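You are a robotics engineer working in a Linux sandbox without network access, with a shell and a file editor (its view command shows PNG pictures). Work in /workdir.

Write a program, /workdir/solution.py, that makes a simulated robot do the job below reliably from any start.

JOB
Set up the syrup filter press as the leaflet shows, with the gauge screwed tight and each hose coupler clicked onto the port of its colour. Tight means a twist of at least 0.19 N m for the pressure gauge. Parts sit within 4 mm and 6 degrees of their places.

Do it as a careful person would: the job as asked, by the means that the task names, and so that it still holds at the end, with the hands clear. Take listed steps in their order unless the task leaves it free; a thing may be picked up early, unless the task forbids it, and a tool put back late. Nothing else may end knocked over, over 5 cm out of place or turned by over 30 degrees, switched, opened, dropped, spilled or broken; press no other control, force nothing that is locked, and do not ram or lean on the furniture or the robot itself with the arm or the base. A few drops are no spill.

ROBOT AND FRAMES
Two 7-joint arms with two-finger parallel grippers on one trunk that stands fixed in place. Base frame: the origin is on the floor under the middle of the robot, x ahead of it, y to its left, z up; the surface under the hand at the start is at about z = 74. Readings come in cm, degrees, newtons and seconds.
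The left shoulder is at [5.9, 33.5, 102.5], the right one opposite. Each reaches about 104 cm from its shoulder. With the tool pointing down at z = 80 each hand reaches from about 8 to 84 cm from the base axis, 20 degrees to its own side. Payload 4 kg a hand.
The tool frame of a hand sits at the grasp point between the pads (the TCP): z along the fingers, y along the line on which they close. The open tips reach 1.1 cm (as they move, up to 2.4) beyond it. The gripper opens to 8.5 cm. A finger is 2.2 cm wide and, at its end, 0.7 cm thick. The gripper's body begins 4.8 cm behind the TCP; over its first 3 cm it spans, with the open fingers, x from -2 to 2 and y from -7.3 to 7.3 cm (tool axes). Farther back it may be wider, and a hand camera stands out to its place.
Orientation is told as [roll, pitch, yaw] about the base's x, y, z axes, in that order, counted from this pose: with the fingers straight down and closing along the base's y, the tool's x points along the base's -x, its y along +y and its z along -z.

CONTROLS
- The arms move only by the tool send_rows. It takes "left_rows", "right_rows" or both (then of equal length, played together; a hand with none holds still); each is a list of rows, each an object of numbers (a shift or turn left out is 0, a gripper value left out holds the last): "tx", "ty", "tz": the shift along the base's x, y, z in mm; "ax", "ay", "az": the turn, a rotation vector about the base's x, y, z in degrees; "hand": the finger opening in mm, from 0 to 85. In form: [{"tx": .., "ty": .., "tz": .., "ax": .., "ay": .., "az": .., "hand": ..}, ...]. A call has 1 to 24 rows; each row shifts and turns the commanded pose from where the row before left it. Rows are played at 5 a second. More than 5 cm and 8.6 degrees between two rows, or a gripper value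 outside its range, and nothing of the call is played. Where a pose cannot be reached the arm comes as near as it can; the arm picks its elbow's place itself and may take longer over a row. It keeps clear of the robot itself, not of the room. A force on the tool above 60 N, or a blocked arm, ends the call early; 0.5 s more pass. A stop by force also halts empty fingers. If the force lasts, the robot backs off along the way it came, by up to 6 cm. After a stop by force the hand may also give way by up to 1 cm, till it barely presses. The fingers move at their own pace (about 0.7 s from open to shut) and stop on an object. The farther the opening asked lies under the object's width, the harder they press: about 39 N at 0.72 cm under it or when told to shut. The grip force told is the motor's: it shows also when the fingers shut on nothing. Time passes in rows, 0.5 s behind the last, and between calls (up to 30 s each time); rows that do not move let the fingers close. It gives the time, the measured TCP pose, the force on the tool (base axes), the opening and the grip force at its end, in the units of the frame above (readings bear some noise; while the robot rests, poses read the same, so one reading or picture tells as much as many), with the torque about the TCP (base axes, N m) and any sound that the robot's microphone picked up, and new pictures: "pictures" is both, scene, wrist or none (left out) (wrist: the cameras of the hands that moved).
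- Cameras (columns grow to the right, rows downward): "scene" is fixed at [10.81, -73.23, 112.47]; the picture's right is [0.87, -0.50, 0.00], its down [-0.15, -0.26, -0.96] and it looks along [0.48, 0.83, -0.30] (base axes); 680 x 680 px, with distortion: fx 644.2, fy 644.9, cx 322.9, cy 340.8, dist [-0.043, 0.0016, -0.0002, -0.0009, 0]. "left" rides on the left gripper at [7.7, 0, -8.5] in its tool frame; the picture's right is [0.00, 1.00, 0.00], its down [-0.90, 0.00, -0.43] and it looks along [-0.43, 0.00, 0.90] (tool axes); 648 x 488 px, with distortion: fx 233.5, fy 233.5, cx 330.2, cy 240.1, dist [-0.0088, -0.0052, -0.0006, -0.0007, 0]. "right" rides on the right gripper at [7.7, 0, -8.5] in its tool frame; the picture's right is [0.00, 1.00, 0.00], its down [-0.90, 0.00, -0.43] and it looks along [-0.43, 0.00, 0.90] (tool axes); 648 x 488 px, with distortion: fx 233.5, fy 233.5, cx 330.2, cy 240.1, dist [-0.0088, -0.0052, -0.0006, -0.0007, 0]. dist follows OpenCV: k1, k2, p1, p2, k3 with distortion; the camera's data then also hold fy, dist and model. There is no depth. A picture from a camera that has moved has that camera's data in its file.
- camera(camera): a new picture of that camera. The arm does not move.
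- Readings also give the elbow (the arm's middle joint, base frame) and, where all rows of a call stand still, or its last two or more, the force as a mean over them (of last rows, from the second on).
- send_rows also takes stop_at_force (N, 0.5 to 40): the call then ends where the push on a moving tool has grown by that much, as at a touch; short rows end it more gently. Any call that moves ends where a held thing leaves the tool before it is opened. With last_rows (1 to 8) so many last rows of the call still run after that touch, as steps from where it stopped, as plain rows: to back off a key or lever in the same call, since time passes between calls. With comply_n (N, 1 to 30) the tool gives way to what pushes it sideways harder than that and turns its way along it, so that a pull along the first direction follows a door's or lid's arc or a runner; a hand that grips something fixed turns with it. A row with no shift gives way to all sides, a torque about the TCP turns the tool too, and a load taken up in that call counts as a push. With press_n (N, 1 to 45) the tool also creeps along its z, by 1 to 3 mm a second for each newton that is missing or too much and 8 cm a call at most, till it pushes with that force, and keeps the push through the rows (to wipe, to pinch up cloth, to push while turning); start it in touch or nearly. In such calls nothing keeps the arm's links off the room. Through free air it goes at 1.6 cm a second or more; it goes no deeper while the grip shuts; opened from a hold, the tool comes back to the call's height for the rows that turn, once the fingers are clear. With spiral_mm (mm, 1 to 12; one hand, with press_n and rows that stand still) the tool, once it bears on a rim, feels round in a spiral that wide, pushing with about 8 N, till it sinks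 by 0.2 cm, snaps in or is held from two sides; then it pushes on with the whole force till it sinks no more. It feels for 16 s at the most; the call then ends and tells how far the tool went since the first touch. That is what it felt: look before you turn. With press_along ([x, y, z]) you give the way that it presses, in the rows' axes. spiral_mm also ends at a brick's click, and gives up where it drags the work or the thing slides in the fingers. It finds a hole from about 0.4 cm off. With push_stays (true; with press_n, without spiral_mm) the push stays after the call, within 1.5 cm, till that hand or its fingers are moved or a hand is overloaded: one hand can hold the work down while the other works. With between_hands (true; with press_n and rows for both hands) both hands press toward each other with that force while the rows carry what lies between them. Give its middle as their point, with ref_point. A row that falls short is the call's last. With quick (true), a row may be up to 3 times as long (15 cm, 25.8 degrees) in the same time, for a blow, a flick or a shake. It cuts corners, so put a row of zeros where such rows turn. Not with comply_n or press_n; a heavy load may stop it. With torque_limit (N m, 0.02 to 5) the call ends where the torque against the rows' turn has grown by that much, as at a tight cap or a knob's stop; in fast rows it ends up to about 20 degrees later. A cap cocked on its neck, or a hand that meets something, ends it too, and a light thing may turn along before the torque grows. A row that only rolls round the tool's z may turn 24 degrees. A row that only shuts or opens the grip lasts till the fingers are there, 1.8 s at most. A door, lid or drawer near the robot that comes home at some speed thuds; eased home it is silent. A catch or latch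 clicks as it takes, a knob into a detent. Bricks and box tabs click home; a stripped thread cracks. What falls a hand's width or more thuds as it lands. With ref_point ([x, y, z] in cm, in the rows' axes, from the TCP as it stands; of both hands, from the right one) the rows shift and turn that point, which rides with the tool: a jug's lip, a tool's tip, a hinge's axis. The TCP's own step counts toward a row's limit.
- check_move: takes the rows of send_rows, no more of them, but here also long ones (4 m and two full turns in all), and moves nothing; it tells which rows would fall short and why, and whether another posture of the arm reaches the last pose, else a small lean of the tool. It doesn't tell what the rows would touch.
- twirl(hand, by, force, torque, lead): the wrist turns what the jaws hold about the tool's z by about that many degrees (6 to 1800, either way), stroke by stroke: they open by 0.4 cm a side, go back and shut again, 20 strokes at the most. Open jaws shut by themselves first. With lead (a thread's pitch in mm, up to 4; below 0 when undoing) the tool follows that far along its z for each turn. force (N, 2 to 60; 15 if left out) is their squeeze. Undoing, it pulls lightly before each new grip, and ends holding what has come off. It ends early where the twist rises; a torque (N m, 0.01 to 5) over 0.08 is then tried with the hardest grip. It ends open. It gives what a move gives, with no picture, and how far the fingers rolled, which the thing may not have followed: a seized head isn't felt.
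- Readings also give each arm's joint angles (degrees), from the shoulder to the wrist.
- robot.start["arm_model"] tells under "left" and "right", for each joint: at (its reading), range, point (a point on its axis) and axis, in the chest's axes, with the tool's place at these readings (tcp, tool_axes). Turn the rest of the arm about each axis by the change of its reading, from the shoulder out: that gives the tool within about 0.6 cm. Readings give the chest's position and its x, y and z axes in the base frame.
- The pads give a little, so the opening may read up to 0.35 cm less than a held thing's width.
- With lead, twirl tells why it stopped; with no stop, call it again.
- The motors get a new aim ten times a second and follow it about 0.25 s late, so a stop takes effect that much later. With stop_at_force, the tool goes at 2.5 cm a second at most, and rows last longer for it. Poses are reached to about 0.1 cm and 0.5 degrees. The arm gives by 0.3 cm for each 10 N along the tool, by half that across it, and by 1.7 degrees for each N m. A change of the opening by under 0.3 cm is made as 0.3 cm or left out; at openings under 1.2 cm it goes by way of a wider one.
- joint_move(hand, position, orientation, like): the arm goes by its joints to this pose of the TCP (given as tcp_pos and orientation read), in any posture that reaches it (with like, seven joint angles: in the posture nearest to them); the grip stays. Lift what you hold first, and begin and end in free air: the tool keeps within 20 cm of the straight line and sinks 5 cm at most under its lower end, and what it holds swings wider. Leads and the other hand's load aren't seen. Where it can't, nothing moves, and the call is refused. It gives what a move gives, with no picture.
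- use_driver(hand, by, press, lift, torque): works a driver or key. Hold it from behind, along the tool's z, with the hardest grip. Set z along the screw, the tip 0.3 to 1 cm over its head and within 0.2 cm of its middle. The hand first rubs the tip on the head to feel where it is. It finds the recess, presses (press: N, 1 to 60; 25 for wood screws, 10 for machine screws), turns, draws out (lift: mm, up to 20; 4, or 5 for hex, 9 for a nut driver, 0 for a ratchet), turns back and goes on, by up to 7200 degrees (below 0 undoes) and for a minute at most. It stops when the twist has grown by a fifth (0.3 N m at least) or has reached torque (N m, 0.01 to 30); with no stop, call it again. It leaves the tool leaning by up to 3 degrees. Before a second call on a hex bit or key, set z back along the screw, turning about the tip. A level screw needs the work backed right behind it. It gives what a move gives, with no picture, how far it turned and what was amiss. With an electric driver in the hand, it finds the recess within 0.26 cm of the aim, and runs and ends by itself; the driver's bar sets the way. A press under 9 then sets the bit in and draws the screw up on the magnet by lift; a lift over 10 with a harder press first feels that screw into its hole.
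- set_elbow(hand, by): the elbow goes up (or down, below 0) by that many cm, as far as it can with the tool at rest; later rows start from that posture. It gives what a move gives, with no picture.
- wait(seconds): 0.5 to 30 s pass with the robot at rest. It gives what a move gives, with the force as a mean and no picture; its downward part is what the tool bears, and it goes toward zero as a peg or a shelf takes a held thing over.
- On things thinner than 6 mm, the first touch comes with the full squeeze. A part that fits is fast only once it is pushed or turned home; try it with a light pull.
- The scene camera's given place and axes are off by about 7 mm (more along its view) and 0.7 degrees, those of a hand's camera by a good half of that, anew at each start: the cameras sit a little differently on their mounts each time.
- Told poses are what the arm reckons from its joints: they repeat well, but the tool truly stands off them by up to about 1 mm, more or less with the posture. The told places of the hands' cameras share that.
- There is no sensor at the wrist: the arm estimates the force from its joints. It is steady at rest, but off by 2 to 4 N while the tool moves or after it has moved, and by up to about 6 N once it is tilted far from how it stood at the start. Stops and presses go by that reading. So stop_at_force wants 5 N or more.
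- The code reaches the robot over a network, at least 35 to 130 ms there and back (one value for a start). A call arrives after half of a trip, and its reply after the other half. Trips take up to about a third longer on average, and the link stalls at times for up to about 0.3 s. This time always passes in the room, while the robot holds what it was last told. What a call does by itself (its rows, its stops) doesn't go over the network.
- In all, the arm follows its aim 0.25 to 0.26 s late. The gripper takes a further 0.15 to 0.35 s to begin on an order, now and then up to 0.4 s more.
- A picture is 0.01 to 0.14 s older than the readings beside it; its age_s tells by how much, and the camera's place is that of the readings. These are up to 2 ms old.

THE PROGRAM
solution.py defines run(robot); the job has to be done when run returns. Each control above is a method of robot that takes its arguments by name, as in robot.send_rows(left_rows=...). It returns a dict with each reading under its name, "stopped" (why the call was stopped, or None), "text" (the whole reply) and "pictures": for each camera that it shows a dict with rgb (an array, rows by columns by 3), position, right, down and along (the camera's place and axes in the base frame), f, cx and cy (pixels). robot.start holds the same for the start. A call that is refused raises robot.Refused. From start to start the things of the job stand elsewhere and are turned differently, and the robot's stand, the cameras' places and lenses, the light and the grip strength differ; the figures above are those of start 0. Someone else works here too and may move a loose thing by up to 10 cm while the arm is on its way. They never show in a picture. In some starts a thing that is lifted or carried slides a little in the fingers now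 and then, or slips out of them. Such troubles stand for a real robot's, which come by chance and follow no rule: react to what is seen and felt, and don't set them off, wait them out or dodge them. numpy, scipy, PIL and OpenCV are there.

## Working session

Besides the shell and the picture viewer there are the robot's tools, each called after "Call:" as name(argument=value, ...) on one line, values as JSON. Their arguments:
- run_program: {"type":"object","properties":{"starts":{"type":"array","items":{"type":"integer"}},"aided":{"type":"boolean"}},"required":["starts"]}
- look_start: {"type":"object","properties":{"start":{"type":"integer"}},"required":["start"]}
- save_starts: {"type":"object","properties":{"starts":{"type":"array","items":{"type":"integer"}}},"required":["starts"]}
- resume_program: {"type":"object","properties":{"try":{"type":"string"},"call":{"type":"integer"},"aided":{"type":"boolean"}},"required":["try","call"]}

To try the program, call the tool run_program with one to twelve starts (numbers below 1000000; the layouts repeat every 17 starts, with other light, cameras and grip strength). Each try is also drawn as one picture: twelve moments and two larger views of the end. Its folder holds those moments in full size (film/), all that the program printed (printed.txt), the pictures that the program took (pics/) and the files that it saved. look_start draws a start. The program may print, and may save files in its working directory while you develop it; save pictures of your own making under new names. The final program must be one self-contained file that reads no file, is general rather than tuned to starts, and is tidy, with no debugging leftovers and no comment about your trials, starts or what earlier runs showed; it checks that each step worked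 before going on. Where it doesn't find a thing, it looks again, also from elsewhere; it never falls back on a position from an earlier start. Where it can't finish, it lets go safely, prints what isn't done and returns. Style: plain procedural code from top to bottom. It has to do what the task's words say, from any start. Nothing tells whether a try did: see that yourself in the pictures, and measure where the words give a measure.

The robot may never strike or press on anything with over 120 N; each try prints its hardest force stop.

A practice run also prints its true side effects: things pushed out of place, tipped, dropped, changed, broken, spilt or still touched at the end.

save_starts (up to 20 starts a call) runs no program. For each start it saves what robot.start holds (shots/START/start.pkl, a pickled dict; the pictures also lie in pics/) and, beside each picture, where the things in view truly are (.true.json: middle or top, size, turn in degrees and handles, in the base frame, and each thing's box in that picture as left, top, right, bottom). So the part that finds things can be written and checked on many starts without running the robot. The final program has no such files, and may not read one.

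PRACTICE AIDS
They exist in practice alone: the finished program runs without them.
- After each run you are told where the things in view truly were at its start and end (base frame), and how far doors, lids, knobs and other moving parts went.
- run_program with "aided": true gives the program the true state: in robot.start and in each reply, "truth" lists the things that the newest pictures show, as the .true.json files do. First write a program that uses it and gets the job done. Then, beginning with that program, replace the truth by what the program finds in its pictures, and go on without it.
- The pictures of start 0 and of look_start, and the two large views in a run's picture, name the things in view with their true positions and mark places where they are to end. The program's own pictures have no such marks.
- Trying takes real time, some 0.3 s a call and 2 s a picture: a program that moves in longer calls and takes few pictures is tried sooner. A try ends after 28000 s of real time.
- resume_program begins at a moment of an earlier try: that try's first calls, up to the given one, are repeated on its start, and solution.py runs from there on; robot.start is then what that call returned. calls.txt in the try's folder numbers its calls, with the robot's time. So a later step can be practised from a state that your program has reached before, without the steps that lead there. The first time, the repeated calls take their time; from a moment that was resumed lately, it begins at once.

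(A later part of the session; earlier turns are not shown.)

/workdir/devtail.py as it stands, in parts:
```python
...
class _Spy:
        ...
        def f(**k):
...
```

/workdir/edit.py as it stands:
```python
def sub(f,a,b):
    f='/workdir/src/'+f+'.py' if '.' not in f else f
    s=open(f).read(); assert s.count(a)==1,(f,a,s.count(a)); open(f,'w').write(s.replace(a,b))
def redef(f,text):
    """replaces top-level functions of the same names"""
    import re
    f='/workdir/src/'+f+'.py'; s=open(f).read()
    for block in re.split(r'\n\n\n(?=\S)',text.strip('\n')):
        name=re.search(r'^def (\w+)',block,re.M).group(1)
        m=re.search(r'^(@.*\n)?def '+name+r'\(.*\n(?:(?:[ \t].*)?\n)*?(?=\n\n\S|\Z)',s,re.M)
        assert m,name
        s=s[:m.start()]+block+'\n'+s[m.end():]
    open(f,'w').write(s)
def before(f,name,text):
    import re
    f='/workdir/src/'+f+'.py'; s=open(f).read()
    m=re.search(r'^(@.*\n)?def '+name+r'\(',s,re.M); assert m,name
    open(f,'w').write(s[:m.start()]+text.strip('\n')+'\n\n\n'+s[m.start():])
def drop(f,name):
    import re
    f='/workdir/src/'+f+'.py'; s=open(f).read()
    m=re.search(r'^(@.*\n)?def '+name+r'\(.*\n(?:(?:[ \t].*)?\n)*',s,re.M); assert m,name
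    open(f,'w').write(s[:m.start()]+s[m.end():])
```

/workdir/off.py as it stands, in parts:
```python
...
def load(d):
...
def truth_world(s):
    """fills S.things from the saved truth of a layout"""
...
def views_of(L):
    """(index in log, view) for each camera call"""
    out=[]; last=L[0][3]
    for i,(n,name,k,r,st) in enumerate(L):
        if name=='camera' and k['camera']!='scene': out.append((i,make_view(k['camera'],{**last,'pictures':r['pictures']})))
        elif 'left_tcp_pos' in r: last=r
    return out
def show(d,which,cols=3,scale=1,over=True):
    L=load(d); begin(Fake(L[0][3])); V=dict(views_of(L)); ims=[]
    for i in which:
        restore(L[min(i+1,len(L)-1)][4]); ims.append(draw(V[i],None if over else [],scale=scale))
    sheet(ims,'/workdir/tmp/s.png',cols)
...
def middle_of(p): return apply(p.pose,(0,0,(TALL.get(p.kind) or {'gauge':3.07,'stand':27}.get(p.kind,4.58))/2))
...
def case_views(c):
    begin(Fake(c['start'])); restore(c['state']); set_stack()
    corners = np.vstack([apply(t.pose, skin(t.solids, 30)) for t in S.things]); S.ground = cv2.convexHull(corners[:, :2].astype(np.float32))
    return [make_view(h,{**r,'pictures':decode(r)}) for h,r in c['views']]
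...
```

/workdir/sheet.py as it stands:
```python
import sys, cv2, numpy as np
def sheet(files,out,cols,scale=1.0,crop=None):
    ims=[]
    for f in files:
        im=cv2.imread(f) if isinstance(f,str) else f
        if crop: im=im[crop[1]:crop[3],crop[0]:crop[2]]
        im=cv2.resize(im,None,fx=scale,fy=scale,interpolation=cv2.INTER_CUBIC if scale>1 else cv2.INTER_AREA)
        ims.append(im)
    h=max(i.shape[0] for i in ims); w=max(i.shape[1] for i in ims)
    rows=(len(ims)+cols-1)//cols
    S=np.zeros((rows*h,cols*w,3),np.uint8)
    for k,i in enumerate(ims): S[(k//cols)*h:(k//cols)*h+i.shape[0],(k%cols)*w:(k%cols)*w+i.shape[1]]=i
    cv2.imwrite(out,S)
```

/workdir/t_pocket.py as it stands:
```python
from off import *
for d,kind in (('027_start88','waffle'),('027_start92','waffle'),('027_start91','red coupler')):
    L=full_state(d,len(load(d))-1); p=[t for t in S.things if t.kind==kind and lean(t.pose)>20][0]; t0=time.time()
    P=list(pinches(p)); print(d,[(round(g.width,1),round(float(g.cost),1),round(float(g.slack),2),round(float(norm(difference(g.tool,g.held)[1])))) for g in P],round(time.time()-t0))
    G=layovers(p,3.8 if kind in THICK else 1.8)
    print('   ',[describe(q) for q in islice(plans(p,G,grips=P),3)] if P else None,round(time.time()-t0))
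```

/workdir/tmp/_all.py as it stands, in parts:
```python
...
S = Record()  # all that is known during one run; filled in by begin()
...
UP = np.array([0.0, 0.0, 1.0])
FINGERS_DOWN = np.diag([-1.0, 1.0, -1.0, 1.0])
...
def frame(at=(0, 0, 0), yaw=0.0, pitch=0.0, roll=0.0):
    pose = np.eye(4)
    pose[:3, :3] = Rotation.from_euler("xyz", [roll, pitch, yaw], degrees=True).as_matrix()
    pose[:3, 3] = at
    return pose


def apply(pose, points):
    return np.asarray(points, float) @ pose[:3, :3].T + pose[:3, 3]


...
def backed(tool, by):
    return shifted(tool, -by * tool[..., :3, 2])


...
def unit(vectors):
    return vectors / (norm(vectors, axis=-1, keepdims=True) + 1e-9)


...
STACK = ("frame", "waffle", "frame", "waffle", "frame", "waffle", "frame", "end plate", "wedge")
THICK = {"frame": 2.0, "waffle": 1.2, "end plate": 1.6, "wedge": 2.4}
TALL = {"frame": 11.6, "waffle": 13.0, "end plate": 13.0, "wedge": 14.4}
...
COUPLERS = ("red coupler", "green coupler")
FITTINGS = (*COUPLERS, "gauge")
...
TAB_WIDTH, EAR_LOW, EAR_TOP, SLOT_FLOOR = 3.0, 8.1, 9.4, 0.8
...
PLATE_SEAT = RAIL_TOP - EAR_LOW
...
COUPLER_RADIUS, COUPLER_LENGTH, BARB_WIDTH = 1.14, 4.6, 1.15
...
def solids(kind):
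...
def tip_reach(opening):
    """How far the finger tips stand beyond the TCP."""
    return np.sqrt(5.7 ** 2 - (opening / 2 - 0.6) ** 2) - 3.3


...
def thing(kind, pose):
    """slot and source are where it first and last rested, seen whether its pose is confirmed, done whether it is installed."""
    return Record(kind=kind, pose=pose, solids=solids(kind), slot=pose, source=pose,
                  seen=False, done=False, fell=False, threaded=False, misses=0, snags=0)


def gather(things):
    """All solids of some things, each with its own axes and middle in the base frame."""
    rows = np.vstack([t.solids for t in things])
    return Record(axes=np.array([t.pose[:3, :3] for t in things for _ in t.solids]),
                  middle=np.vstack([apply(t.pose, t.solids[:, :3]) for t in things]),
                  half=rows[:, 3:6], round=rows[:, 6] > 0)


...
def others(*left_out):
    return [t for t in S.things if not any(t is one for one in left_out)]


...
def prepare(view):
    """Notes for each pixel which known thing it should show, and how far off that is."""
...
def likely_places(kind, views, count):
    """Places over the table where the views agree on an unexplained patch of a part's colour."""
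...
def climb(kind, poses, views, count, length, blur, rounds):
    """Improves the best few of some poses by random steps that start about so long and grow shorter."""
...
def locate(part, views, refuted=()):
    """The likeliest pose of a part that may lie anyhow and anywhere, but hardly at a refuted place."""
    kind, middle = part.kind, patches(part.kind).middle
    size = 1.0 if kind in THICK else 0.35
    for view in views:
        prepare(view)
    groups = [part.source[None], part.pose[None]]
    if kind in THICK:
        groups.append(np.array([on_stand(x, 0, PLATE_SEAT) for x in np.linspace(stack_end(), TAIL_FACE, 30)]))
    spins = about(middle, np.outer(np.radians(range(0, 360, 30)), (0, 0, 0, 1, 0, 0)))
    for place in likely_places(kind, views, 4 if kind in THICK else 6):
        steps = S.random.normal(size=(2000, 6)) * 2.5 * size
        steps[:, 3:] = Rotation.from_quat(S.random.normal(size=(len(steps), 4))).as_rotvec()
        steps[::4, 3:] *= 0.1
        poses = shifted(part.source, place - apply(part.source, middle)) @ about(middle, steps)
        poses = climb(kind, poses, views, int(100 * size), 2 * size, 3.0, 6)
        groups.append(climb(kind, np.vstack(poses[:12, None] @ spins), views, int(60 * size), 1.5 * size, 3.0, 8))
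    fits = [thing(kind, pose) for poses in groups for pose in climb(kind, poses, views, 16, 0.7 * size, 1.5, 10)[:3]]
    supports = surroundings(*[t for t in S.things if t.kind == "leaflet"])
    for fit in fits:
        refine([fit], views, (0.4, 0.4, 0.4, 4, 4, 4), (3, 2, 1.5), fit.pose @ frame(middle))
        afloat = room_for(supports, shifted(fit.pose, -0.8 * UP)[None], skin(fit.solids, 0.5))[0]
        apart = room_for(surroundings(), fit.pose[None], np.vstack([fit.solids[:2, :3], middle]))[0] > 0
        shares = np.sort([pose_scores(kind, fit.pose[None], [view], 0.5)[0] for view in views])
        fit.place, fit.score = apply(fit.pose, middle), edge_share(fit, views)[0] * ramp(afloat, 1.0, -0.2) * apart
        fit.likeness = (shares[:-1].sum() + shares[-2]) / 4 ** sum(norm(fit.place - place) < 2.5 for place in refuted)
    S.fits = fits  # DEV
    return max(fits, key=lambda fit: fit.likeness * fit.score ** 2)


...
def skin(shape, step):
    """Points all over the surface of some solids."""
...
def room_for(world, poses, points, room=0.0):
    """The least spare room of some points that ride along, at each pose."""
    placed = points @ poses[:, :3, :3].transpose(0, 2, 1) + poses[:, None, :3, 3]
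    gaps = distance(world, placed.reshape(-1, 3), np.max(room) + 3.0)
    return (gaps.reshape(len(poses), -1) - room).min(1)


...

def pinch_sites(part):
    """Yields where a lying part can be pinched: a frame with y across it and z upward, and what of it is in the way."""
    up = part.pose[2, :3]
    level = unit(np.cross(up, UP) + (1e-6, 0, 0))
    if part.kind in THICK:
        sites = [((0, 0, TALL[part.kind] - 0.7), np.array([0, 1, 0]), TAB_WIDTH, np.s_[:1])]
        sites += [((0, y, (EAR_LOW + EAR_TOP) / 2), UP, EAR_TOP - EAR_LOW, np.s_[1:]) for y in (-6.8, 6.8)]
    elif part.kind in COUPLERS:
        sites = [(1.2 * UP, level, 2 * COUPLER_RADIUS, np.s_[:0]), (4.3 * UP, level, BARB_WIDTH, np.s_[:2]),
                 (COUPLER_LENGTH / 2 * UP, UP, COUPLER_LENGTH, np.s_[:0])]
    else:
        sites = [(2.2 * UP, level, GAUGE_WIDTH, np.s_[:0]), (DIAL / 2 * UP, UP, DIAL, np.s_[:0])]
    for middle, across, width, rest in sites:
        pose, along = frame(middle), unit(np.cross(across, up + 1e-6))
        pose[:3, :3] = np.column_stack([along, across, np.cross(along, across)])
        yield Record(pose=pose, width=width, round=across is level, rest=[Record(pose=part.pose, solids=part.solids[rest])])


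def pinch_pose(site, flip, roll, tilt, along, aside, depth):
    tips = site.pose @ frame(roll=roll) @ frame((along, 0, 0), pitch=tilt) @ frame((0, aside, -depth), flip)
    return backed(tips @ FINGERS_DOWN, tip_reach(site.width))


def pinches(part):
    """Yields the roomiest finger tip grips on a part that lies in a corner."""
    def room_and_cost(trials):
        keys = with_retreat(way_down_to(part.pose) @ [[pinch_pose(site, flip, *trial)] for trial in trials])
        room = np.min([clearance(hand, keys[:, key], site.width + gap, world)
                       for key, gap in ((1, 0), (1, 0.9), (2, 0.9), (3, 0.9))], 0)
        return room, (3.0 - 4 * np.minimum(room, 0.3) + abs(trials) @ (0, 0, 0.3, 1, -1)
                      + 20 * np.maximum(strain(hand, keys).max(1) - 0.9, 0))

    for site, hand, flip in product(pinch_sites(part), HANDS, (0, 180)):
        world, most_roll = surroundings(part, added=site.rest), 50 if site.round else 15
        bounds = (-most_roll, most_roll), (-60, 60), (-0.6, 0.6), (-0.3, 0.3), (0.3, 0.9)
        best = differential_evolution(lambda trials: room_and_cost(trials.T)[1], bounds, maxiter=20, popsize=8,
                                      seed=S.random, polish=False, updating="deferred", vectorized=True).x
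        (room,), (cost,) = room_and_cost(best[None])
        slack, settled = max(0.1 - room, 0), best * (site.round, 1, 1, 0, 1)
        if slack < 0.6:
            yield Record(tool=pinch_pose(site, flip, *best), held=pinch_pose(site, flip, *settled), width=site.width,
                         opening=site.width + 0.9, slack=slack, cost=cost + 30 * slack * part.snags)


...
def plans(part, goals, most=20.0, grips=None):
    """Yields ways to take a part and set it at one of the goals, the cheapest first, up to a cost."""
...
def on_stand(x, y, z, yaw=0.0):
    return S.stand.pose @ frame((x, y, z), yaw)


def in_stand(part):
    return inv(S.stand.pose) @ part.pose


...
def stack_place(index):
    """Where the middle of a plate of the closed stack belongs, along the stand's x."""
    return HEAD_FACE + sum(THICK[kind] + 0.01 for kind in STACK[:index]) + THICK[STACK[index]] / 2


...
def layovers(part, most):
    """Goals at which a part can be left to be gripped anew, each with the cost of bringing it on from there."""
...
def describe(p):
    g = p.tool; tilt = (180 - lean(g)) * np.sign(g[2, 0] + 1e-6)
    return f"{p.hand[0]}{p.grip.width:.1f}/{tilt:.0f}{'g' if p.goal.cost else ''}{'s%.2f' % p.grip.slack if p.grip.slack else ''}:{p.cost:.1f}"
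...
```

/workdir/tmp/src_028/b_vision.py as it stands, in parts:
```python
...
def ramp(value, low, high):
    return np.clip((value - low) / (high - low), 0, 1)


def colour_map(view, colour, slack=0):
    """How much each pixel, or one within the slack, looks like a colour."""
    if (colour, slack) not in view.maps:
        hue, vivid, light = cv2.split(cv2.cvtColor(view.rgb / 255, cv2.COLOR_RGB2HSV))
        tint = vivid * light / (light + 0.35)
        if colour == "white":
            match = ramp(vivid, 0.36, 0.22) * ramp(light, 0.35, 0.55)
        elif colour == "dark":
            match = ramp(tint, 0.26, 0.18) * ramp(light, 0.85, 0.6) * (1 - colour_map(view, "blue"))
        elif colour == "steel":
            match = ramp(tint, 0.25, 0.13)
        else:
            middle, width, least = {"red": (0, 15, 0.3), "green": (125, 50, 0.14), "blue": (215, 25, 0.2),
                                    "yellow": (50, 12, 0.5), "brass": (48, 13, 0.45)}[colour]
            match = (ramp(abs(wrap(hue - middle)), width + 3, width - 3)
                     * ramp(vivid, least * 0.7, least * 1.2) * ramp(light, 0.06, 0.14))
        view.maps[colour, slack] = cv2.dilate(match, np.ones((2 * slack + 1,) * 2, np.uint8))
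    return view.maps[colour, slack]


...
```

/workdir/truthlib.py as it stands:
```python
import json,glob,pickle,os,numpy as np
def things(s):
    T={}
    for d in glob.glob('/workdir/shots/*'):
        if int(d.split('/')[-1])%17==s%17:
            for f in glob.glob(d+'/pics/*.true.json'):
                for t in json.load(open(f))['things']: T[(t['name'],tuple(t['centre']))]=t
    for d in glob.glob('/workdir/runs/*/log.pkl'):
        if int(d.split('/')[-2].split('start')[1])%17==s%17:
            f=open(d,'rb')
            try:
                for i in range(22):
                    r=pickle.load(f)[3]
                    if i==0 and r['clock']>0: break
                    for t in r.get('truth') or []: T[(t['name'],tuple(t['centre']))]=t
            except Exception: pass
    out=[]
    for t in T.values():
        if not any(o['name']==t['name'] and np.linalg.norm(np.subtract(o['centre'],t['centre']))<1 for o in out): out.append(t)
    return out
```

View /workdir/tmp/s.png

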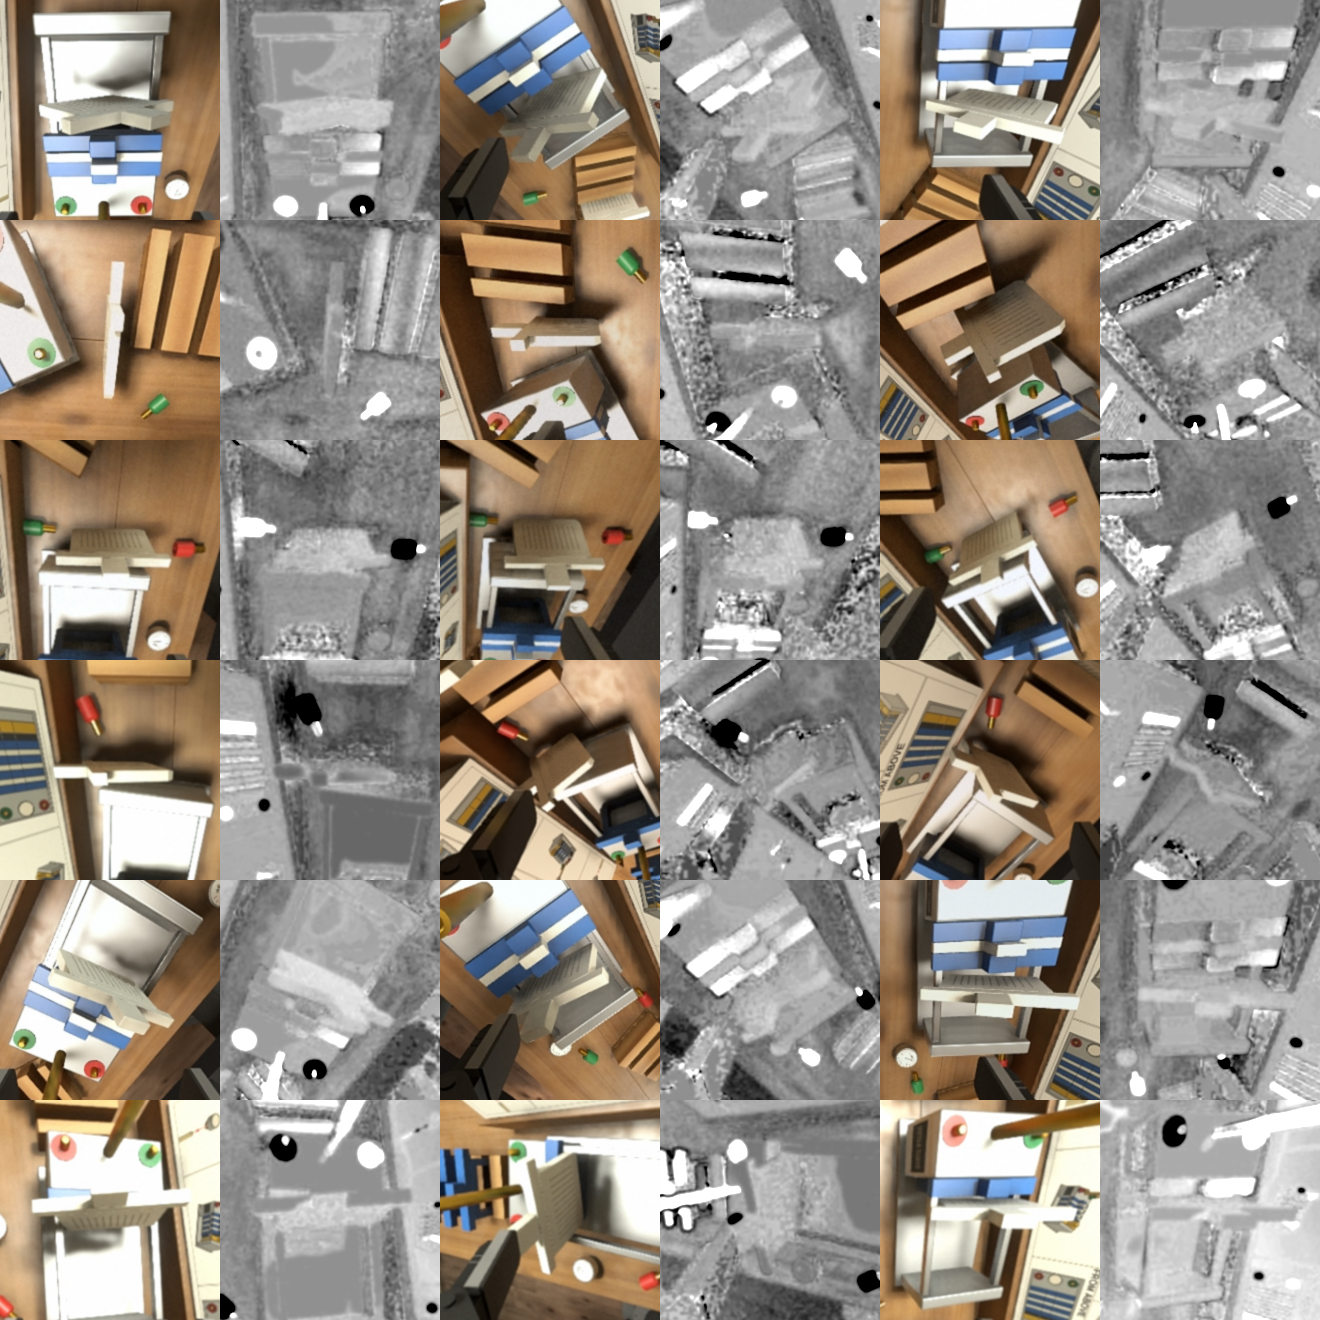

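```bash
cd /workdir && ./py - <<'E'
from edit import *
sub('b_wsearch',"""    for place in likely_places(kind, views, 4 if kind in THICK else 6):
""","""    below = np.r_[apply(part.pose, middle)[:2], S.table + 8 * size]
    for place in (below, below + 4 * UP, *likely_places(kind, views, 4 if kind in THICK else 6)):
""")
E
./py t_loc3.py 3 w
./py - <<'E'
from off import *
C=pickle.load(open('tmp/drops2.pkl','rb')); c=C[117]; V=case_views(c)[:3]; S.ground=c['ground']
for v in V: prepare(v)
P=frame((39.18,-8.93,78.83),-91.83,67.61,1.86)
print(open('src/b_vision.py').read().split('def to_numbers')[1][:400] if 'def to_numbers' in open('src/b_vision.py').read() else '')
E
grep -n -A6 'def to_numbers\|def from_numbers' src/*.py | head -30
```

```text
3w+ 0.76,868/0.23,560; 23w+ 0.71,375/0.36,119; 26w+ 0.74,328/0.47,45; 34w+ 0.81,368/0.51,10; 36w- -/0.75,115; 43w+ 0.68,235/0.38,41; 47w+ 0.68,345/0.22,106; 58w+ 0.65,339/0.39,87; 60w+ 0.64,275/0.25,81; 64w+ 0.68,270/0.30,84; 66w+ 0.72,367/0.25,39; 67w+ 0.67,336/0.00,16; 72w- -/0.40,95; 74w+ 0.72,340/0.29,17; 76w+ 0.63,273/0.32,143; 79w+ 0.63,319/0.39,47; 89w+ 0.57,239/0.80,67; 96w+ 0.66,634/0.43,4; 99w+ 0.62,251/0.20,55; 103w+ 0.66,630/0.00,7; 110w+ 0.75,868/0.20,36; 116w+ 0.77,619/0.29,314; 117w- -/0.39,117
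ok 20 near 20 of 23 t 14.6

src/c_arm.py:107:def to_numbers(pose):
src/c_arm.py-108-    """A pose as its place, the tilt of its z from the vertical, and a turn about that z."""
src/c_arm.py-109-    tilt = unit(np.cross(UP, pose[:3, 2])) * lean(pose)
src/c_arm.py-110-    level = turned(pose, -tilt, pose[:3, 3])
src/c_arm.py-111-    return np.r_[pose[:3, 3], tilt[:2], heading(level[:3, 0])]
src/c_arm.py-112-
src/c_arm.py-113-
```

```bash
cd /workdir && ./py - <<'E'
from edit import *
sub('b_wsearch',"""    fits = [thing(kind, pose) for poses in groups for pose in climb(kind, poses, views, 16, 0.7 * size, 1.5, 10)[:3]]
""","""    groups = [climb(kind, poses, views, 16, 0.7 * size, 1.5, 10)[:3] for poses in groups]
    fits = [thing(kind, pose) for pose in (part.pose, *np.vstack(groups))]
""")
E
./py - <<'E'
from off import *
C=pickle.load(open('tmp/drops2.pkl','rb'))
for i,sets in ((117,((0,1,2,3),(1,2,3,4),(3,4,5,6),(4,7,10,11))),(72,((0,1,2,3),(1,2,3,4)))):
  c=C[i]; V=case_views(c); S.ground=c['ground']
  for s in sets:
    if max(s)>=len(V): continue
    p=thing(c['kind'],c['pose']); p.source=c['source']; vs=[V[k] for k in s]; f=locate(p,vs); T=c['true']
    print(i,s,norm(middle_of(f)-T['centre']).round(1),round(f.score,2),round(f.likeness),[norm(q-T['centre']).round() for q in likely_places('waffle',vs,8)],flush=True)
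E
```

```text
117 (0, 1, 2, 3) 0.2 0.57 343 [np.float64(6.0), np.float64(31.0), np.float64(22.0), np.float64(60.0), np.float64(29.0), np.float64(25.0), np.float64(21.0), np.float64(62.0)]
117 (1, 2, 3, 4) 0.1 0.54 352 [np.float64(31.0), np.float64(5.0), np.float64(12.0), np.float64(60.0), np.float64(20.0), np.float64(29.0), np.float64(21.0), np.float64(23.0)]
117 (3, 4, 5, 6) 0.1 0.62 452 [np.float64(4.0), np.float64(36.0), np.float64(9.0), np.float64(62.0), np.float64(18.0), np.float64(38.0), np.float64(24.0), np.float64(24.0)]
117 (4, 7, 10, 11) 12.5 0.38 68 [np.float64(4.0), np.float64(31.0), np.float64(28.0), np.float64(22.0), np.float64(20.0), np.float64(22.0), np.float64(82.0), np.float64(36.0)]
72 (0, 1, 2, 3) 12.8 0.51 159 [np.float64(38.0), np.float64(12.0), np.float64(7.0), np.float64(16.0), np.float64(29.0), np.float64(20.0), np.float64(35.0), np.float64(43.0)]
72 (1, 2, 3, 4) 14.1 0.37 90 [np.float64(38.0), np.float64(12.0), np.float64(6.0), np.float64(52.0), np.float64(17.0), np.float64(35.0), np.float64(43.0), np.float64(18.0)]
```

```bash
cd /workdir && cp src/b_vision.py tmp/bv.bak && ./py - <<'E'
from edit import *
sub('b_vision',"match = ramp(vivid, 0.36, 0.22) * ramp(light, 0.35, 0.55)","match = ramp(vivid + 0.3 * light, 0.64, 0.5) * ramp(light, 0.22, 0.42)")
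E
./py t_loc3.py 3 w; cp tmp/bv.bak src/b_vision.py
```

```text
3w+ 0.76,813/0.45,139; 23w+ 0.71,379/0.42,86; 26w+ 0.74,367/0.54,138; 34w+ 0.81,354/0.23,74; 36w- -/0.65,121; 43w+ 0.68,232/0.46,93; 47w+ 0.68,397/0.63,56; 58w+ 0.65,347/0.39,37; 60w- -/0.43,85; 64w+ 0.68,277/0.26,93; 66w+ 0.72,374/0.31,72; 67w+ 0.67,378/0.23,27; 72w+ 0.63,338/0.11,140; 74w+ 0.72,346/0.39,64; 76w+ 0.63,275/0.39,155; 79w+ 0.63,443/0.19,99; 89w+ 0.57,248/0.42,138; 96w+ 0.66,606/0.07,39; 99w+ 0.62,256/0.19,196; 103w+ 0.67,591/0.00,-54; 110w+ 0.75,780/0.00,-58; 116w+ 0.77,617/0.30,247; 117w- -/0.33,56
ok 20 near 20 of 23 t 16.1
```

```bash
cd /workdir && ./py - <<'E'
from off import *
show('028_start102',[278,283,300],cols=3,scale=1,over=False)
a=cv2.imread('tmp/s.png')
L=load('027_start91'); idx=[i for i,_ in views_of(L)][-3:]
show('027_start91',idx,cols=3,scale=1,over=False)
b=cv2.imread('tmp/s.png'); cv2.imwrite('tmp/s.png',cv2.resize(np.vstack([a,b]),None,fx=0.8,fy=0.8))
E
sed -n 1,345p src/c_arm.py
```

```text
# ---------------------------------------------------------------- reach and clearance

UPPER_ARM, FOREARM, WRIST_TO_TCP = 42.1, 31.5, 31.0


def tool_pose(hand, reply=None):
    reply = reply or S.reply
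    roll, pitch, yaw = reply[hand + "_orientation"]
    return frame(reply[hand + "_tcp_pos"], yaw, pitch, roll) @ FINGERS_DOWN


def posture(hand, tools):
    """Joint angles, elbow and wrist for tool poses, with the elbow up."""
    along = tools[..., :3, 2]
    wrist = tools[..., :3, 3] - WRIST_TO_TCP * along
    line = wrist - S.shoulder[hand]
    stretch = norm(line, axis=-1)
    out = unit(line * [1, 1, 0])
    inner = (UPPER_ARM ** 2 + stretch ** 2 - FOREARM ** 2) / (2 * UPPER_ARM * stretch)
    slope = np.arccos(line[..., 2] / stretch) - np.arccos(np.clip(inner, -1, 1))
    upper = np.sin(slope)[..., None] * out + np.cos(slope)[..., None] * UP
    elbow = S.shoulder[hand] + UPPER_ARM * upper
    fore, hinge = unit(wrist - elbow), np.cross(UP, out)
    knuckle = unit(np.cross(fore, along))

    def angle(first, second, axis):
        return np.arctan2((np.cross(first, second) * axis).sum(-1), (first * second).sum(-1))

    joints = [-SIDE[hand] * np.arctan2(out[..., 1], out[..., 0]), slope, 0 * slope,
              angle(upper, fore, hinge), SIDE[hand] * angle(hinge, knuckle, fore),
              angle(fore, along, knuckle), SIDE[hand] * angle(knuckle, -tools[..., :3, 1], along)]
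    return Record(joints=np.degrees(np.stack(joints, -1)), elbow=elbow, wrist=wrist, stretch=stretch)


def strain(hand, tools):
    """0 where the arm is at ease in a pose, 1 at the most that it is asked to do."""
    arm = posture(hand, tools)
    q = np.moveaxis(arm.joints, -1, 0)
    limits = [(arm.stretch, 66, 72.2), (arm.stretch, 36, 28), (abs(q[0]), 75, 110),
              (abs(q[4]), 90, 135), (q[5], 35, 16), (q[5], 100, 111), (abs(q[6]), 125, 155),
              (norm((arm.wrist - S.shoulder[hand])[..., :2], axis=-1), 24, 17), (arm.wrist[..., 0], 20, 10)]
    return np.maximum(np.max([(value - easy) / (most - easy) for value, easy, most in limits], 0), 0)


def skin(shape, step):
    """Points all over the surface of some solids."""
    points = []
    for solid in shape:
        lines = [np.linspace(-1, 1, int(np.ceil(2 * half / step)) + 1) for half in solid[3:6]]
        grid = np.array(list(product(*lines)))
        grid = grid[abs(grid).max(1) == 1]
        if solid[6]:
            grid[:, :2] = unit(grid[:, :2]) * abs(grid[:, :2]).max(1, keepdims=True)
        points.append(solid[:3] + grid * solid[3:6])
    return np.vstack(points)


@lru_cache(None)
def hand_points(opening):
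    """Points of the hand in the tool frame, and the room that each one needs."""
    groups = [(skin(finger_solids(opening), 1.1), 0.1), (skin(link_solids(opening), 1.9), 0.25),
              (skin(palm_solids(), 2.0), 0.7),
              (np.outer([-23, -25, -27], UP), 5.2), (np.outer([-29, -31], UP), 7.0)]
    return (np.vstack([points for points, _ in groups]),
            np.concatenate([np.full(len(points), room) for points, room in groups]))


def surroundings(*left_out, added=()):
    table = Record(pose=frame((60, 0, S.table)), solids=np.array([box(70, 150, (-20, 0))]))
    return gather([*others(*left_out), *added, table])


def room_for(world, poses, points, room=0.0):
    """The least spare room of some points that ride along, at each pose."""
    placed = points @ poses[:, :3, :3].transpose(0, 2, 1) + poses[:, None, :3, 3]
    gaps = distance(world, placed.reshape(-1, 3), np.max(room) + 3.0)
    return (gaps.reshape(len(poses), -1) - room).min(1)


def clearance(hand, tools, opening, world):
    """The spare room of the hand and forearm at each tool pose."""
    tools = np.asarray(tools)
    points, room = hand_points(round(opening, 1))
    spare = [room_for(world, tools, points[part], room[part]) for part in (room < 1, room >= 1)]
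    arm = posture(hand, tools)
    forearm = np.linspace(arm.wrist, arm.elbow, 8)
    spare.append(distance(world, forearm.reshape(-1, 3), 11.0).reshape(8, -1).min(0) - 8)
    return np.min(spare, 0)


def gap_to_other_arm(hand, tools):
    arm, other = posture(hand, tools), tool_pose(OTHER[hand])
    joints = [other[:3, 3], backed(other, WRIST_TO_TCP)[:3, 3], np.array(S.reply[OTHER[hand] + "_elbow"]),
              S.shoulder[OTHER[hand]]]
    theirs = np.vstack([np.linspace(a, b, 8) for a, b in zip(joints, joints[1:])])
    mine = np.concatenate([np.linspace(tools[:, :3, 3], arm.wrist, 6), np.linspace(arm.wrist, arm.elbow, 5)])
    return norm(mine[:, :, None] - theirs, axis=-1).min((0, 2))


# ---------------------------------------------------------------- ways through free air

SWERVES = -13, -10, -6, 0, 6, 10, 13, 22  # how far a way may bend back toward the robot


def to_numbers(pose):
    """A pose as its place, the tilt of its z from the vertical, and a turn about that z."""
    tilt = unit(np.cross(UP, pose[:3, 2])) * lean(pose)
    level = turned(pose, -tilt, pose[:3, 3])
    return np.r_[pose[:3, 3], tilt[:2], heading(level[:3, 0])]


def to_poses(numbers):
    tilt = Rotation.from_rotvec(np.c_[numbers[:, 3:5], np.zeros(len(numbers))], degrees=True)
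    poses = np.tile(np.eye(4), (len(numbers), 1, 1))
    poses[:, :3, :3] = (tilt * Rotation.from_rotvec(np.outer(numbers[:, 5], UP), degrees=True)).as_matrix()
    poses[:, :3, 3] = numbers[:, :3]
    return poses


def row_counts(corners):
    legs = np.diff(corners, axis=-2)
    return np.maximum(norm(legs[..., :3], axis=-1) / 2.2, norm(legs[..., 3:], axis=-1) / 7)


def detours(start, goal, rider):
    """The corners of ways that go up, back, forth or upright between two tool poses.

    The rider is a frame fixed to the tool whose tilt and turn change evenly on the way.
    """
    first, last = to_numbers(start @ rider), to_numbers(goal @ rider)
    turn, top, ways = wrap(last[5] - first[5]), max(first[2], last[2]), {}
    heights = [0, top, top + 3] + [S.table + h for h in (22, 28, 34, 40) if S.table + h > top + 4]
    for whole, height, back_one, back_two, upright, midway in product(
            (turn, turn - np.copysign(360, turn)), heights, SWERVES, SWERVES, (0, 1), (0, 0.5)):
        corners = first + np.outer((0, 0, midway, 1, 1), np.r_[last[:5] - first[:5], whole])
        corners[1:4, 2] = np.maximum(corners[1:4, 2], height)
        corners[1:4, 0] -= (0 if midway else back_one, back_one, back_two)
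        corners[1:4, 3:5] *= 1 - upright
        ways[corners.round().tobytes()] = corners
    return np.array(list(ways.values()))


def paths(start, goal, riders, measure):
    """Yields rows of tool poses from start to goal: plain detours by some measure, then ones with scattered corners."""
    for scatter, rider in product((0, 2), riders):
        ways = detours(start, goal, rider)
        nudges = S.random.normal(size=(len(ways), 2, 6)) * S.random.uniform(0, scatter, (len(ways), 1, 1))
        ways[:, 1:4] += nudges[:, [0, 0, 1]] * (3, 6, 2, 15, 15, 18)
        for corners in ways[np.argsort(measure(ways))]:
            legs = [np.linspace(a, b, int(np.ceil(count)) + 1)[1:]
                    for a, b, count in zip(corners, corners[1:], row_counts(corners))]
            yield to_poses(np.vstack([corners[:1], *legs])) @ inv(rider)


def off_table(places):
    """How far places lie outside of all the things that were seen to rest on the table."""
    return -np.array([cv2.pointPolygonTest(S.ground, place[:2], True) for place in places])


def length_of(ways):
    return row_counts(ways).sum(1) + 0.05 * abs(np.diff(ways[..., 0])).sum(1)


def hazard_of(ways):
    """Sums up, over each way, how far a load would fall and how likely it would bounce off the table."""
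    places = np.linspace(ways[:, :-1, :3], ways[:, 1:, :3], 5)[1::2]
    height, outside = np.maximum(places[..., 2] - S.table, 3), off_table(places.reshape(-1, 3)).reshape(places.shape[:3])
    return ((height / 400 + np.exp(4 * np.minimum(outside - 3, 0) / height)) * row_counts(ways)).sum((0, 2))


def is_smooth(hand, tools):
    """Whether no joint jumps on a path, and the wrist stays bent enough not to flip over."""
    joints = posture(hand, tools).joints
    bend = joints[:, 5]
    return abs(np.diff(joints, axis=0)).max(initial=0) <= 30 and bend.min() >= min(28, bend[0], bend[-1]) - 3


def routes(hand, start, goal, opening, load=None):
    """Yields tool paths within reach that keep the hand and its load clear of all things.

    The shortest come first, but with a load those that keep it low and well over the table.
    """
    world, riders, ends = surroundings(load), [FINGERS_DOWN], np.array([start, goal])
    cargo = np.zeros((1, 3))
    if load is not None:
        held = inv(start) @ load.pose
        cargo = apply(held, skin(load.solids, 1.2))
        if lean(load.pose) < 25 and lean(goal @ held) < 25:
            riders.insert(0, shifted(held, -held[:3, 3]))
    tests = [lambda tools: room_for(world, tools, cargo, 1.3), lambda tools: clearance(hand, tools, opening, world),
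             lambda tools: gap_to_other_arm(hand, tools) - 17]
    room_at_ends, most = [test(ends) - 0.15 for test in tests], max(1.1, strain(hand, ends).max() + 0.05)

    def is_clear(tools):
        away = norm(tools[:, None, :3, 3] - ends[:, :3, 3], axis=2)
        return all((test(tools) >= np.minimum((room + 0.15 * away).min(1), 1.5)).all()
                   for test, room in zip(tests, room_at_ends))

    for tools in paths(start, goal, riders, length_of if load is None else hazard_of):
        if strain(hand, tools).max() <= most and is_smooth(hand, tools) and is_clear(tools[::4]) and is_clear(tools):
            yield tools


# ---------------------------------------------------------------- moving

CLICKED, SLIPPED, BUMPED = "snap", "left the tool", "bumped"
HIGH = 39.0  # a height over the table that is clear of all things


def call(name, **arguments):
    """Gives the robot an order, and notes what was heard or felt meanwhile; a refusal counts as a stop."""
    try:
        S.reply = getattr(S.robot, name)(**arguments)
    except S.robot.Refused as refusal:
        print('NOTE refused', refusal)  # DEV
        S.reply = {**S.reply, "heard": None, "stopped": str(refusal)}
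    told = f"{S.reply.get('heard')} {S.reply['stopped']}"
    S.events.update(event for event in (CLICKED, SLIPPED) if event in told)
    return S.reply


def opening_of(hand):
    return S.reply[hand + "_grip_width"]


def force_on(hand):
    return np.array(S.reply[hand + "_ft_force"])


def rows_through(start, poses, step=4.5, turn_step=8.0):
    rows = []
    for pose in poses:
        shift, turn = difference(start, pose)
        count = int(np.ceil(max(norm(shift) / step, norm(turn) / turn_step, 1)))
        values = np.r_[shift * 10, turn] / count
        rows += [dict(zip(("tx", "ty", "tz", "ax", "ay", "az"), values.tolist())) for _ in range(count)]
        start = pose
    return rows


def move(hand, poses, step=4.5, **options):
    """Takes the tool through some poses; tells whether it got to the last one."""
    rows = rows_through(S.aim[hand], poses, step) + [{}]
    for part in np.array_split(rows, int(np.ceil(len(rows) / 24))):
        if call("send_rows", **{hand + "_rows": list(part)}, **options)["stopped"]:
            break
    shift, turn = difference(poses[-1], tool_pose(hand))
    if S.reply["stopped"] or norm(shift) > 0.6 or norm(turn) > 3:
        S.aim[hand] = tool_pose(hand)
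        return norm(shift) < 0.15 and norm(turn) < 1
    S.aim[hand] = poses[-1]
    return True


def take_up_drift(hand):
    """Draws the pose that is held to be commanded toward the measured one; for use in free air."""
    shift, turn = difference(S.aim[hand], tool_pose(hand))
    S.aim[hand] = shifted(turned(S.aim[hand], 0.5 * turn, S.aim[hand][:3, 3]), 0.7 * shift)


def set_fingers(hand, opening):
    call("send_rows", **{hand + "_rows": [{"hand": 10.0 * opening}, {}, {}]})


def falls_short(hand, tools):
    waypoints = tools[np.unique(np.linspace(0, len(tools) - 1, 24).round().astype(int))]
    answer = S.robot.check_move(**{hand + "_rows": rows_through(S.aim[hand], waypoints, 400, 180)})
    return "would fall short" in answer["text"]


def rise_high(hand):
    move(hand, [shifted(S.aim[hand], (-2, 0, max(0, S.table + HIGH - S.aim[hand][2, 3])))])


def swing_to(hand, goal):
    """Goes by the joints into the elbow-up posture; for use high over the table."""
    angles = Rotation.from_matrix((goal @ FINGERS_DOWN)[:3, :3]).as_euler("xyz", degrees=True)
    call("joint_move", hand=hand, position=goal[:3, 3].tolist(), orientation=angles.tolist(),
         like=posture(hand, goal).joints.tolist())
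    S.aim[hand] = tool_pose(hand)


def is_twisted(hand, by):
    joints = S.reply[hand + "_joint angles"]
    return abs(joints[2]) > by or joints[5] < 0


def untwist(hand):
    """Takes an arm that has strayed far from the elbow-up posture back into it."""
    if is_twisted(hand, 40):
        rise_high(hand)
        swing_to(hand, S.aim[hand])


def follow(hand, tools):
    """Goes along a path in legs, since the elbow sinks as the arm's joints roll and has to be raised again."""
    roll = np.cumsum(abs(np.diff(posture(hand, tools).joints, axis=0)) @ (0.3, 0, 0, 0, 1, 0, 0.4))
    for leg in np.split(tools, np.flatnonzero(np.diff(roll // 40)) + 1):
        if not move(hand, leg):
            return False
        if posture(hand, leg[-1]).elbow[2] - S.reply[hand + "_elbow"][2] > 0.8:
            call("set_elbow", hand=hand, by=30)
    return True


def travel(hand, goal, opening=None, load=None):
    """Goes to a tool pose through free air, and backs off from a touch; tells whether it got there."""
    if load is None:
        untwist(hand)
    start, narrow = tool_pose(hand), min(opening_of(hand), opening or 8.5)
    held = None if load is None else inv(start) @ load.pose
    for tools in islice(routes(hand, start, goal, narrow, load), 4):
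        if falls_short(hand, tools):
            continue
        if narrow < opening_of(hand) - 0.1:
            set_fingers(hand, narrow)
        arrived = follow(hand, tools)
        if arrived and opening and opening > narrow + 0.1:
            set_fingers(hand, opening)
        if S.reply["stopped"] and SLIPPED not in S.reply["stopped"]:
            S.events.add(BUMPED)
            here = norm((tools - S.aim[hand]) * (10, 10, 10, 1), axis=(1, 2)).argmin()
            move(hand, tools[here::-1][:4], 1.0)
        take_up_drift(hand)
        if load is not None:
            load.pose = tool_pose(hand) @ held
        return arrived
    return False


def reach_for(hand, goal, opening):
    """Travels with the empty hand, and once more if the arm has got twisted on its way."""
    return travel(hand, goal, opening) and (not is_twisted(hand, 85) or travel(hand, goal, opening))


def look(hand):
    return make_view(hand, {**S.reply, "pictures": S.robot.camera(camera=hand)["pictures"]})
```

View /workdir/tmp/s.png

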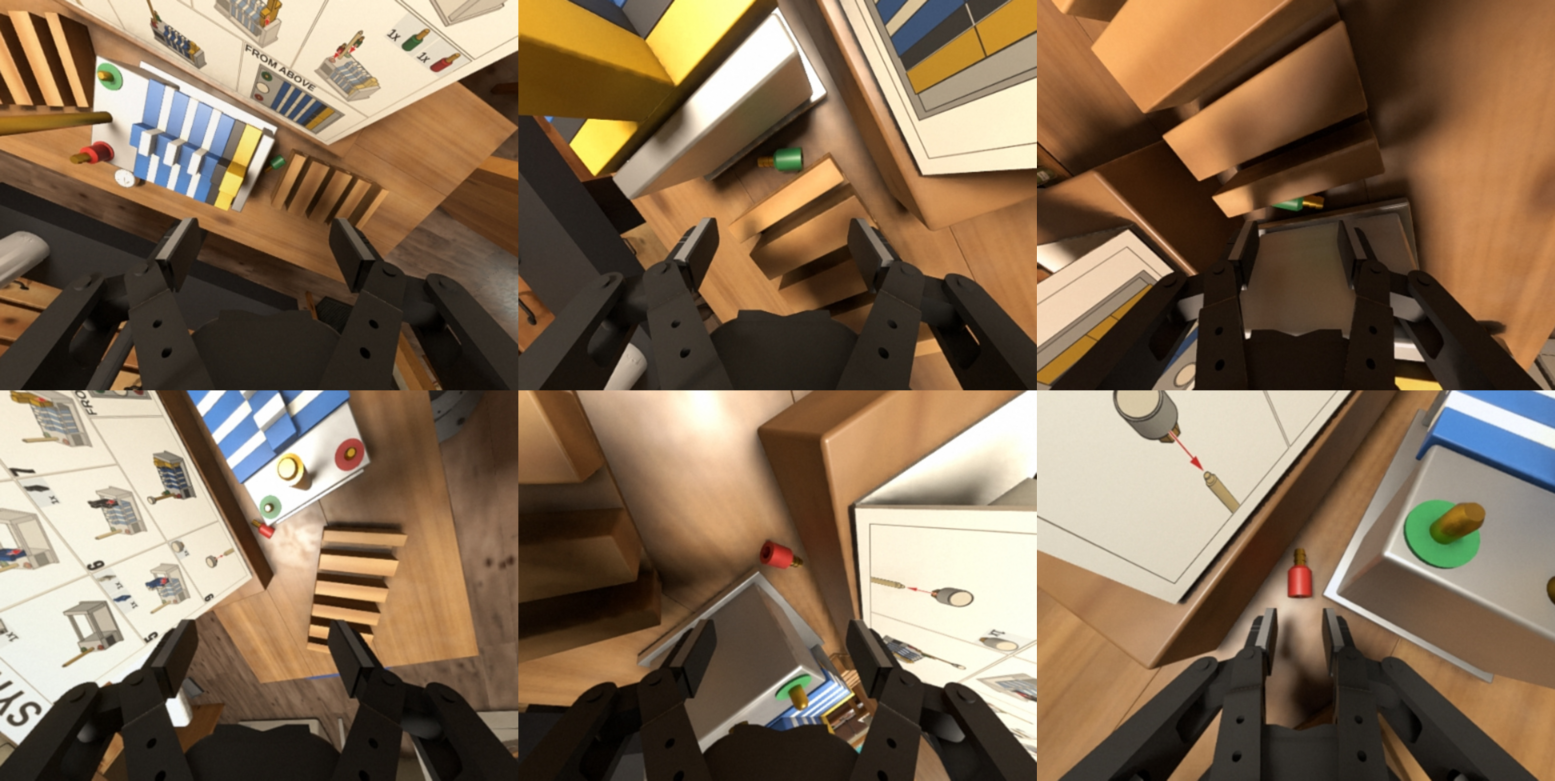

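```bash
cd /workdir && ./py - <<'E'
from edit import *
redef('d_plan','''def pinch_sites(part):
    """Yields where a lying part can be pinched: a frame with y across it and z upward, and what of it is in the way."""
    up = part.pose[2, :3]
    level = unit(np.cross(up, UP) + (1e-6, 0, 0))
    if part.kind in THICK:
        sites = [((0, 0, TALL[part.kind] - 0.7), np.array([0, 1, 0]), TAB_WIDTH, np.s_[:1])]
        sites += [((0, y, (EAR_LOW + EAR_TOP) / 2), UP, EAR_TOP - EAR_LOW, np.s_[1:]) for y in (-6.8, 6.8)]
    else:
        sites = [(4.3 * UP, level, BARB_WIDTH, np.s_[:2])] * (part.kind in COUPLERS)
        for askew in range(-60, 91, 30):
            across = Rotation.from_rotvec(askew * up, degrees=True).apply(level)
            taken = 1 if part.kind in COUPLERS and abs(askew) < 45 else len(part.solids)
            points = skin(part.solids[:taken], 0.2)
            reach = points @ across
            ends = [points[abs(reach - end) < 0.05].mean(0) for end in (reach.min(), reach.max())]
            sites.append((np.mean(ends, 0), across, np.ptp(reach), np.s_[taken:]))
    for middle, across, width, rest in sites:
        pose, along = frame(middle), unit(np.cross(across, up + 1e-6))
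        pose[:3, :3] = np.column_stack([along, across, np.cross(along, across)])
        yield Record(pose=pose, width=width, round=part.kind in FITTINGS and abs(across[2]) < 0.1,
                     rest=[Record(pose=part.pose, solids=part.solids[rest])])
''')
redef('d_plan','''def pinch_pose(site, flip, yaw, roll, tilt, along, aside, depth):
    tips = site.pose @ frame(yaw=yaw, roll=roll) @ frame((along, 0, 0), pitch=tilt) @ frame((0, aside, -depth), flip)
    return backed(tips @ FINGERS_DOWN, tip_reach(site.width))
''')
sub('d_plan',"abs(trials) @ (0, 0, 0.3, 1, -1)","abs(trials) @ (0.01, 0, 0, 0.3, 1, -1)")
sub('d_plan',"bounds = (-most_roll","bounds = (-12, 12), (-most_roll")
sub('d_plan',"best * (site.round, 1, 1, 0, 1)","best * (0, site.round, 1, 1, 0, 1)")
E
cat > t_corner.py <<'E'
from off import *
from multiprocessing import Pool
def world(s):
    truth_world(s); S.things=[t for t in S.things if t.kind not in COUPLERS]
    S.ground=cv2.convexHull(np.vstack([apply(t.pose, skin(t.solids, 30)) for t in S.things])[:,:2].astype(np.float32))
    for n,k in enumerate(STACK):
        t=[t for t in others(*S.stack) if t.kind==k][0]; t.pose=on_stand(stack_place(n),0,PLATE_SEAT); S.stack.append(t)
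def one(i):
    rng=np.random.default_rng(i); t0=time.process_time()
    if i<0:
        d,k=[('028_start102','green coupler'),('027_start91','red coupler')][-i-1] if 0 else None
    world(i)
    while True:
        P=on_stand(*rng.uniform((-20,-14),(20,14)),1.14,rng.uniform(0,360))@frame((-2.3,0,0),0,90); p=thing('green coupler',P)
        if room_for(gather(S.things),P[None],skin(p.solids,0.4))[0]>0: break
    S.things.append(p); where=apply(in_stand(p),2.3*UP)[:2].round(); far=(apply(P,2.3*UP)-S.stand.pose[:3,3])[0].round()
    G=layovers(p,1.8); q=next(plans(p,G),None)
    if q: return None
    Q=list(pinches(p)); r=[describe(q) for q in islice(plans(p,G,grips=Q),2)] if Q else None
    print(i,where,far,r,round(time.process_time()-t0),flush=True); return r
if __name__=='__main__':
    with Pool(2) as P: R=P.map(one,range(int(sys.argv[1]),int(sys.argv[2])),1)
E
sed -i "s/for d,kind in (.*/for d,kind in (('028_start102','green coupler'),('027_start91','red coupler')):/" t_pocket.py; ./py t_pocket.py; timeout 420 ./py t_corner.py 0 20
```

```text
028_start102 [(np.float64(4.8), 2.7, 0.04, 3), (np.float64(4.8), 2.4, 0.0, 4), (np.float64(4.8), 4.2, 0.47, 13), (np.float64(3.2), 4.8, 0.57, 11), (np.float64(3.2), 4.7, 0.56, 13), (np.float64(4.6), 4.3, 0.46, 11), (np.float64(4.6), 4.3, 0.47, 9)] 88
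    ['r4.8/-94g:4.0', 'r4.8/-94g:4.1', 'r4.8/-94g:4.1'] 93
027_start91 [(np.float64(2.3), 4.2, 0.36, 12), (np.float64(2.3), 3.6, 0.28, 1)] 83
    ['l2.3/125gs0.28:5.6', 'l2.3/125gs0.28:5.7', 'l2.3/-119gs0.36:6.2'] 85
1 [18. -5.] -2.0 ['r4.8/92g:3.1', 'r4.8/-93g:3.1'] 66
2 [-16.   3.] 3.0 ['l4.8/83g:2.9', 'l4.8/83g:3.0'] 69
19 [-18.  -5.] -5.0 ['l4.6/-90g:3.2', 'l4.6/-90g:3.2'] 67
18 [-17.  13.] 10.0 ['l3.2/76g:3.8', 'l3.2/76g:4.0'] 77
```

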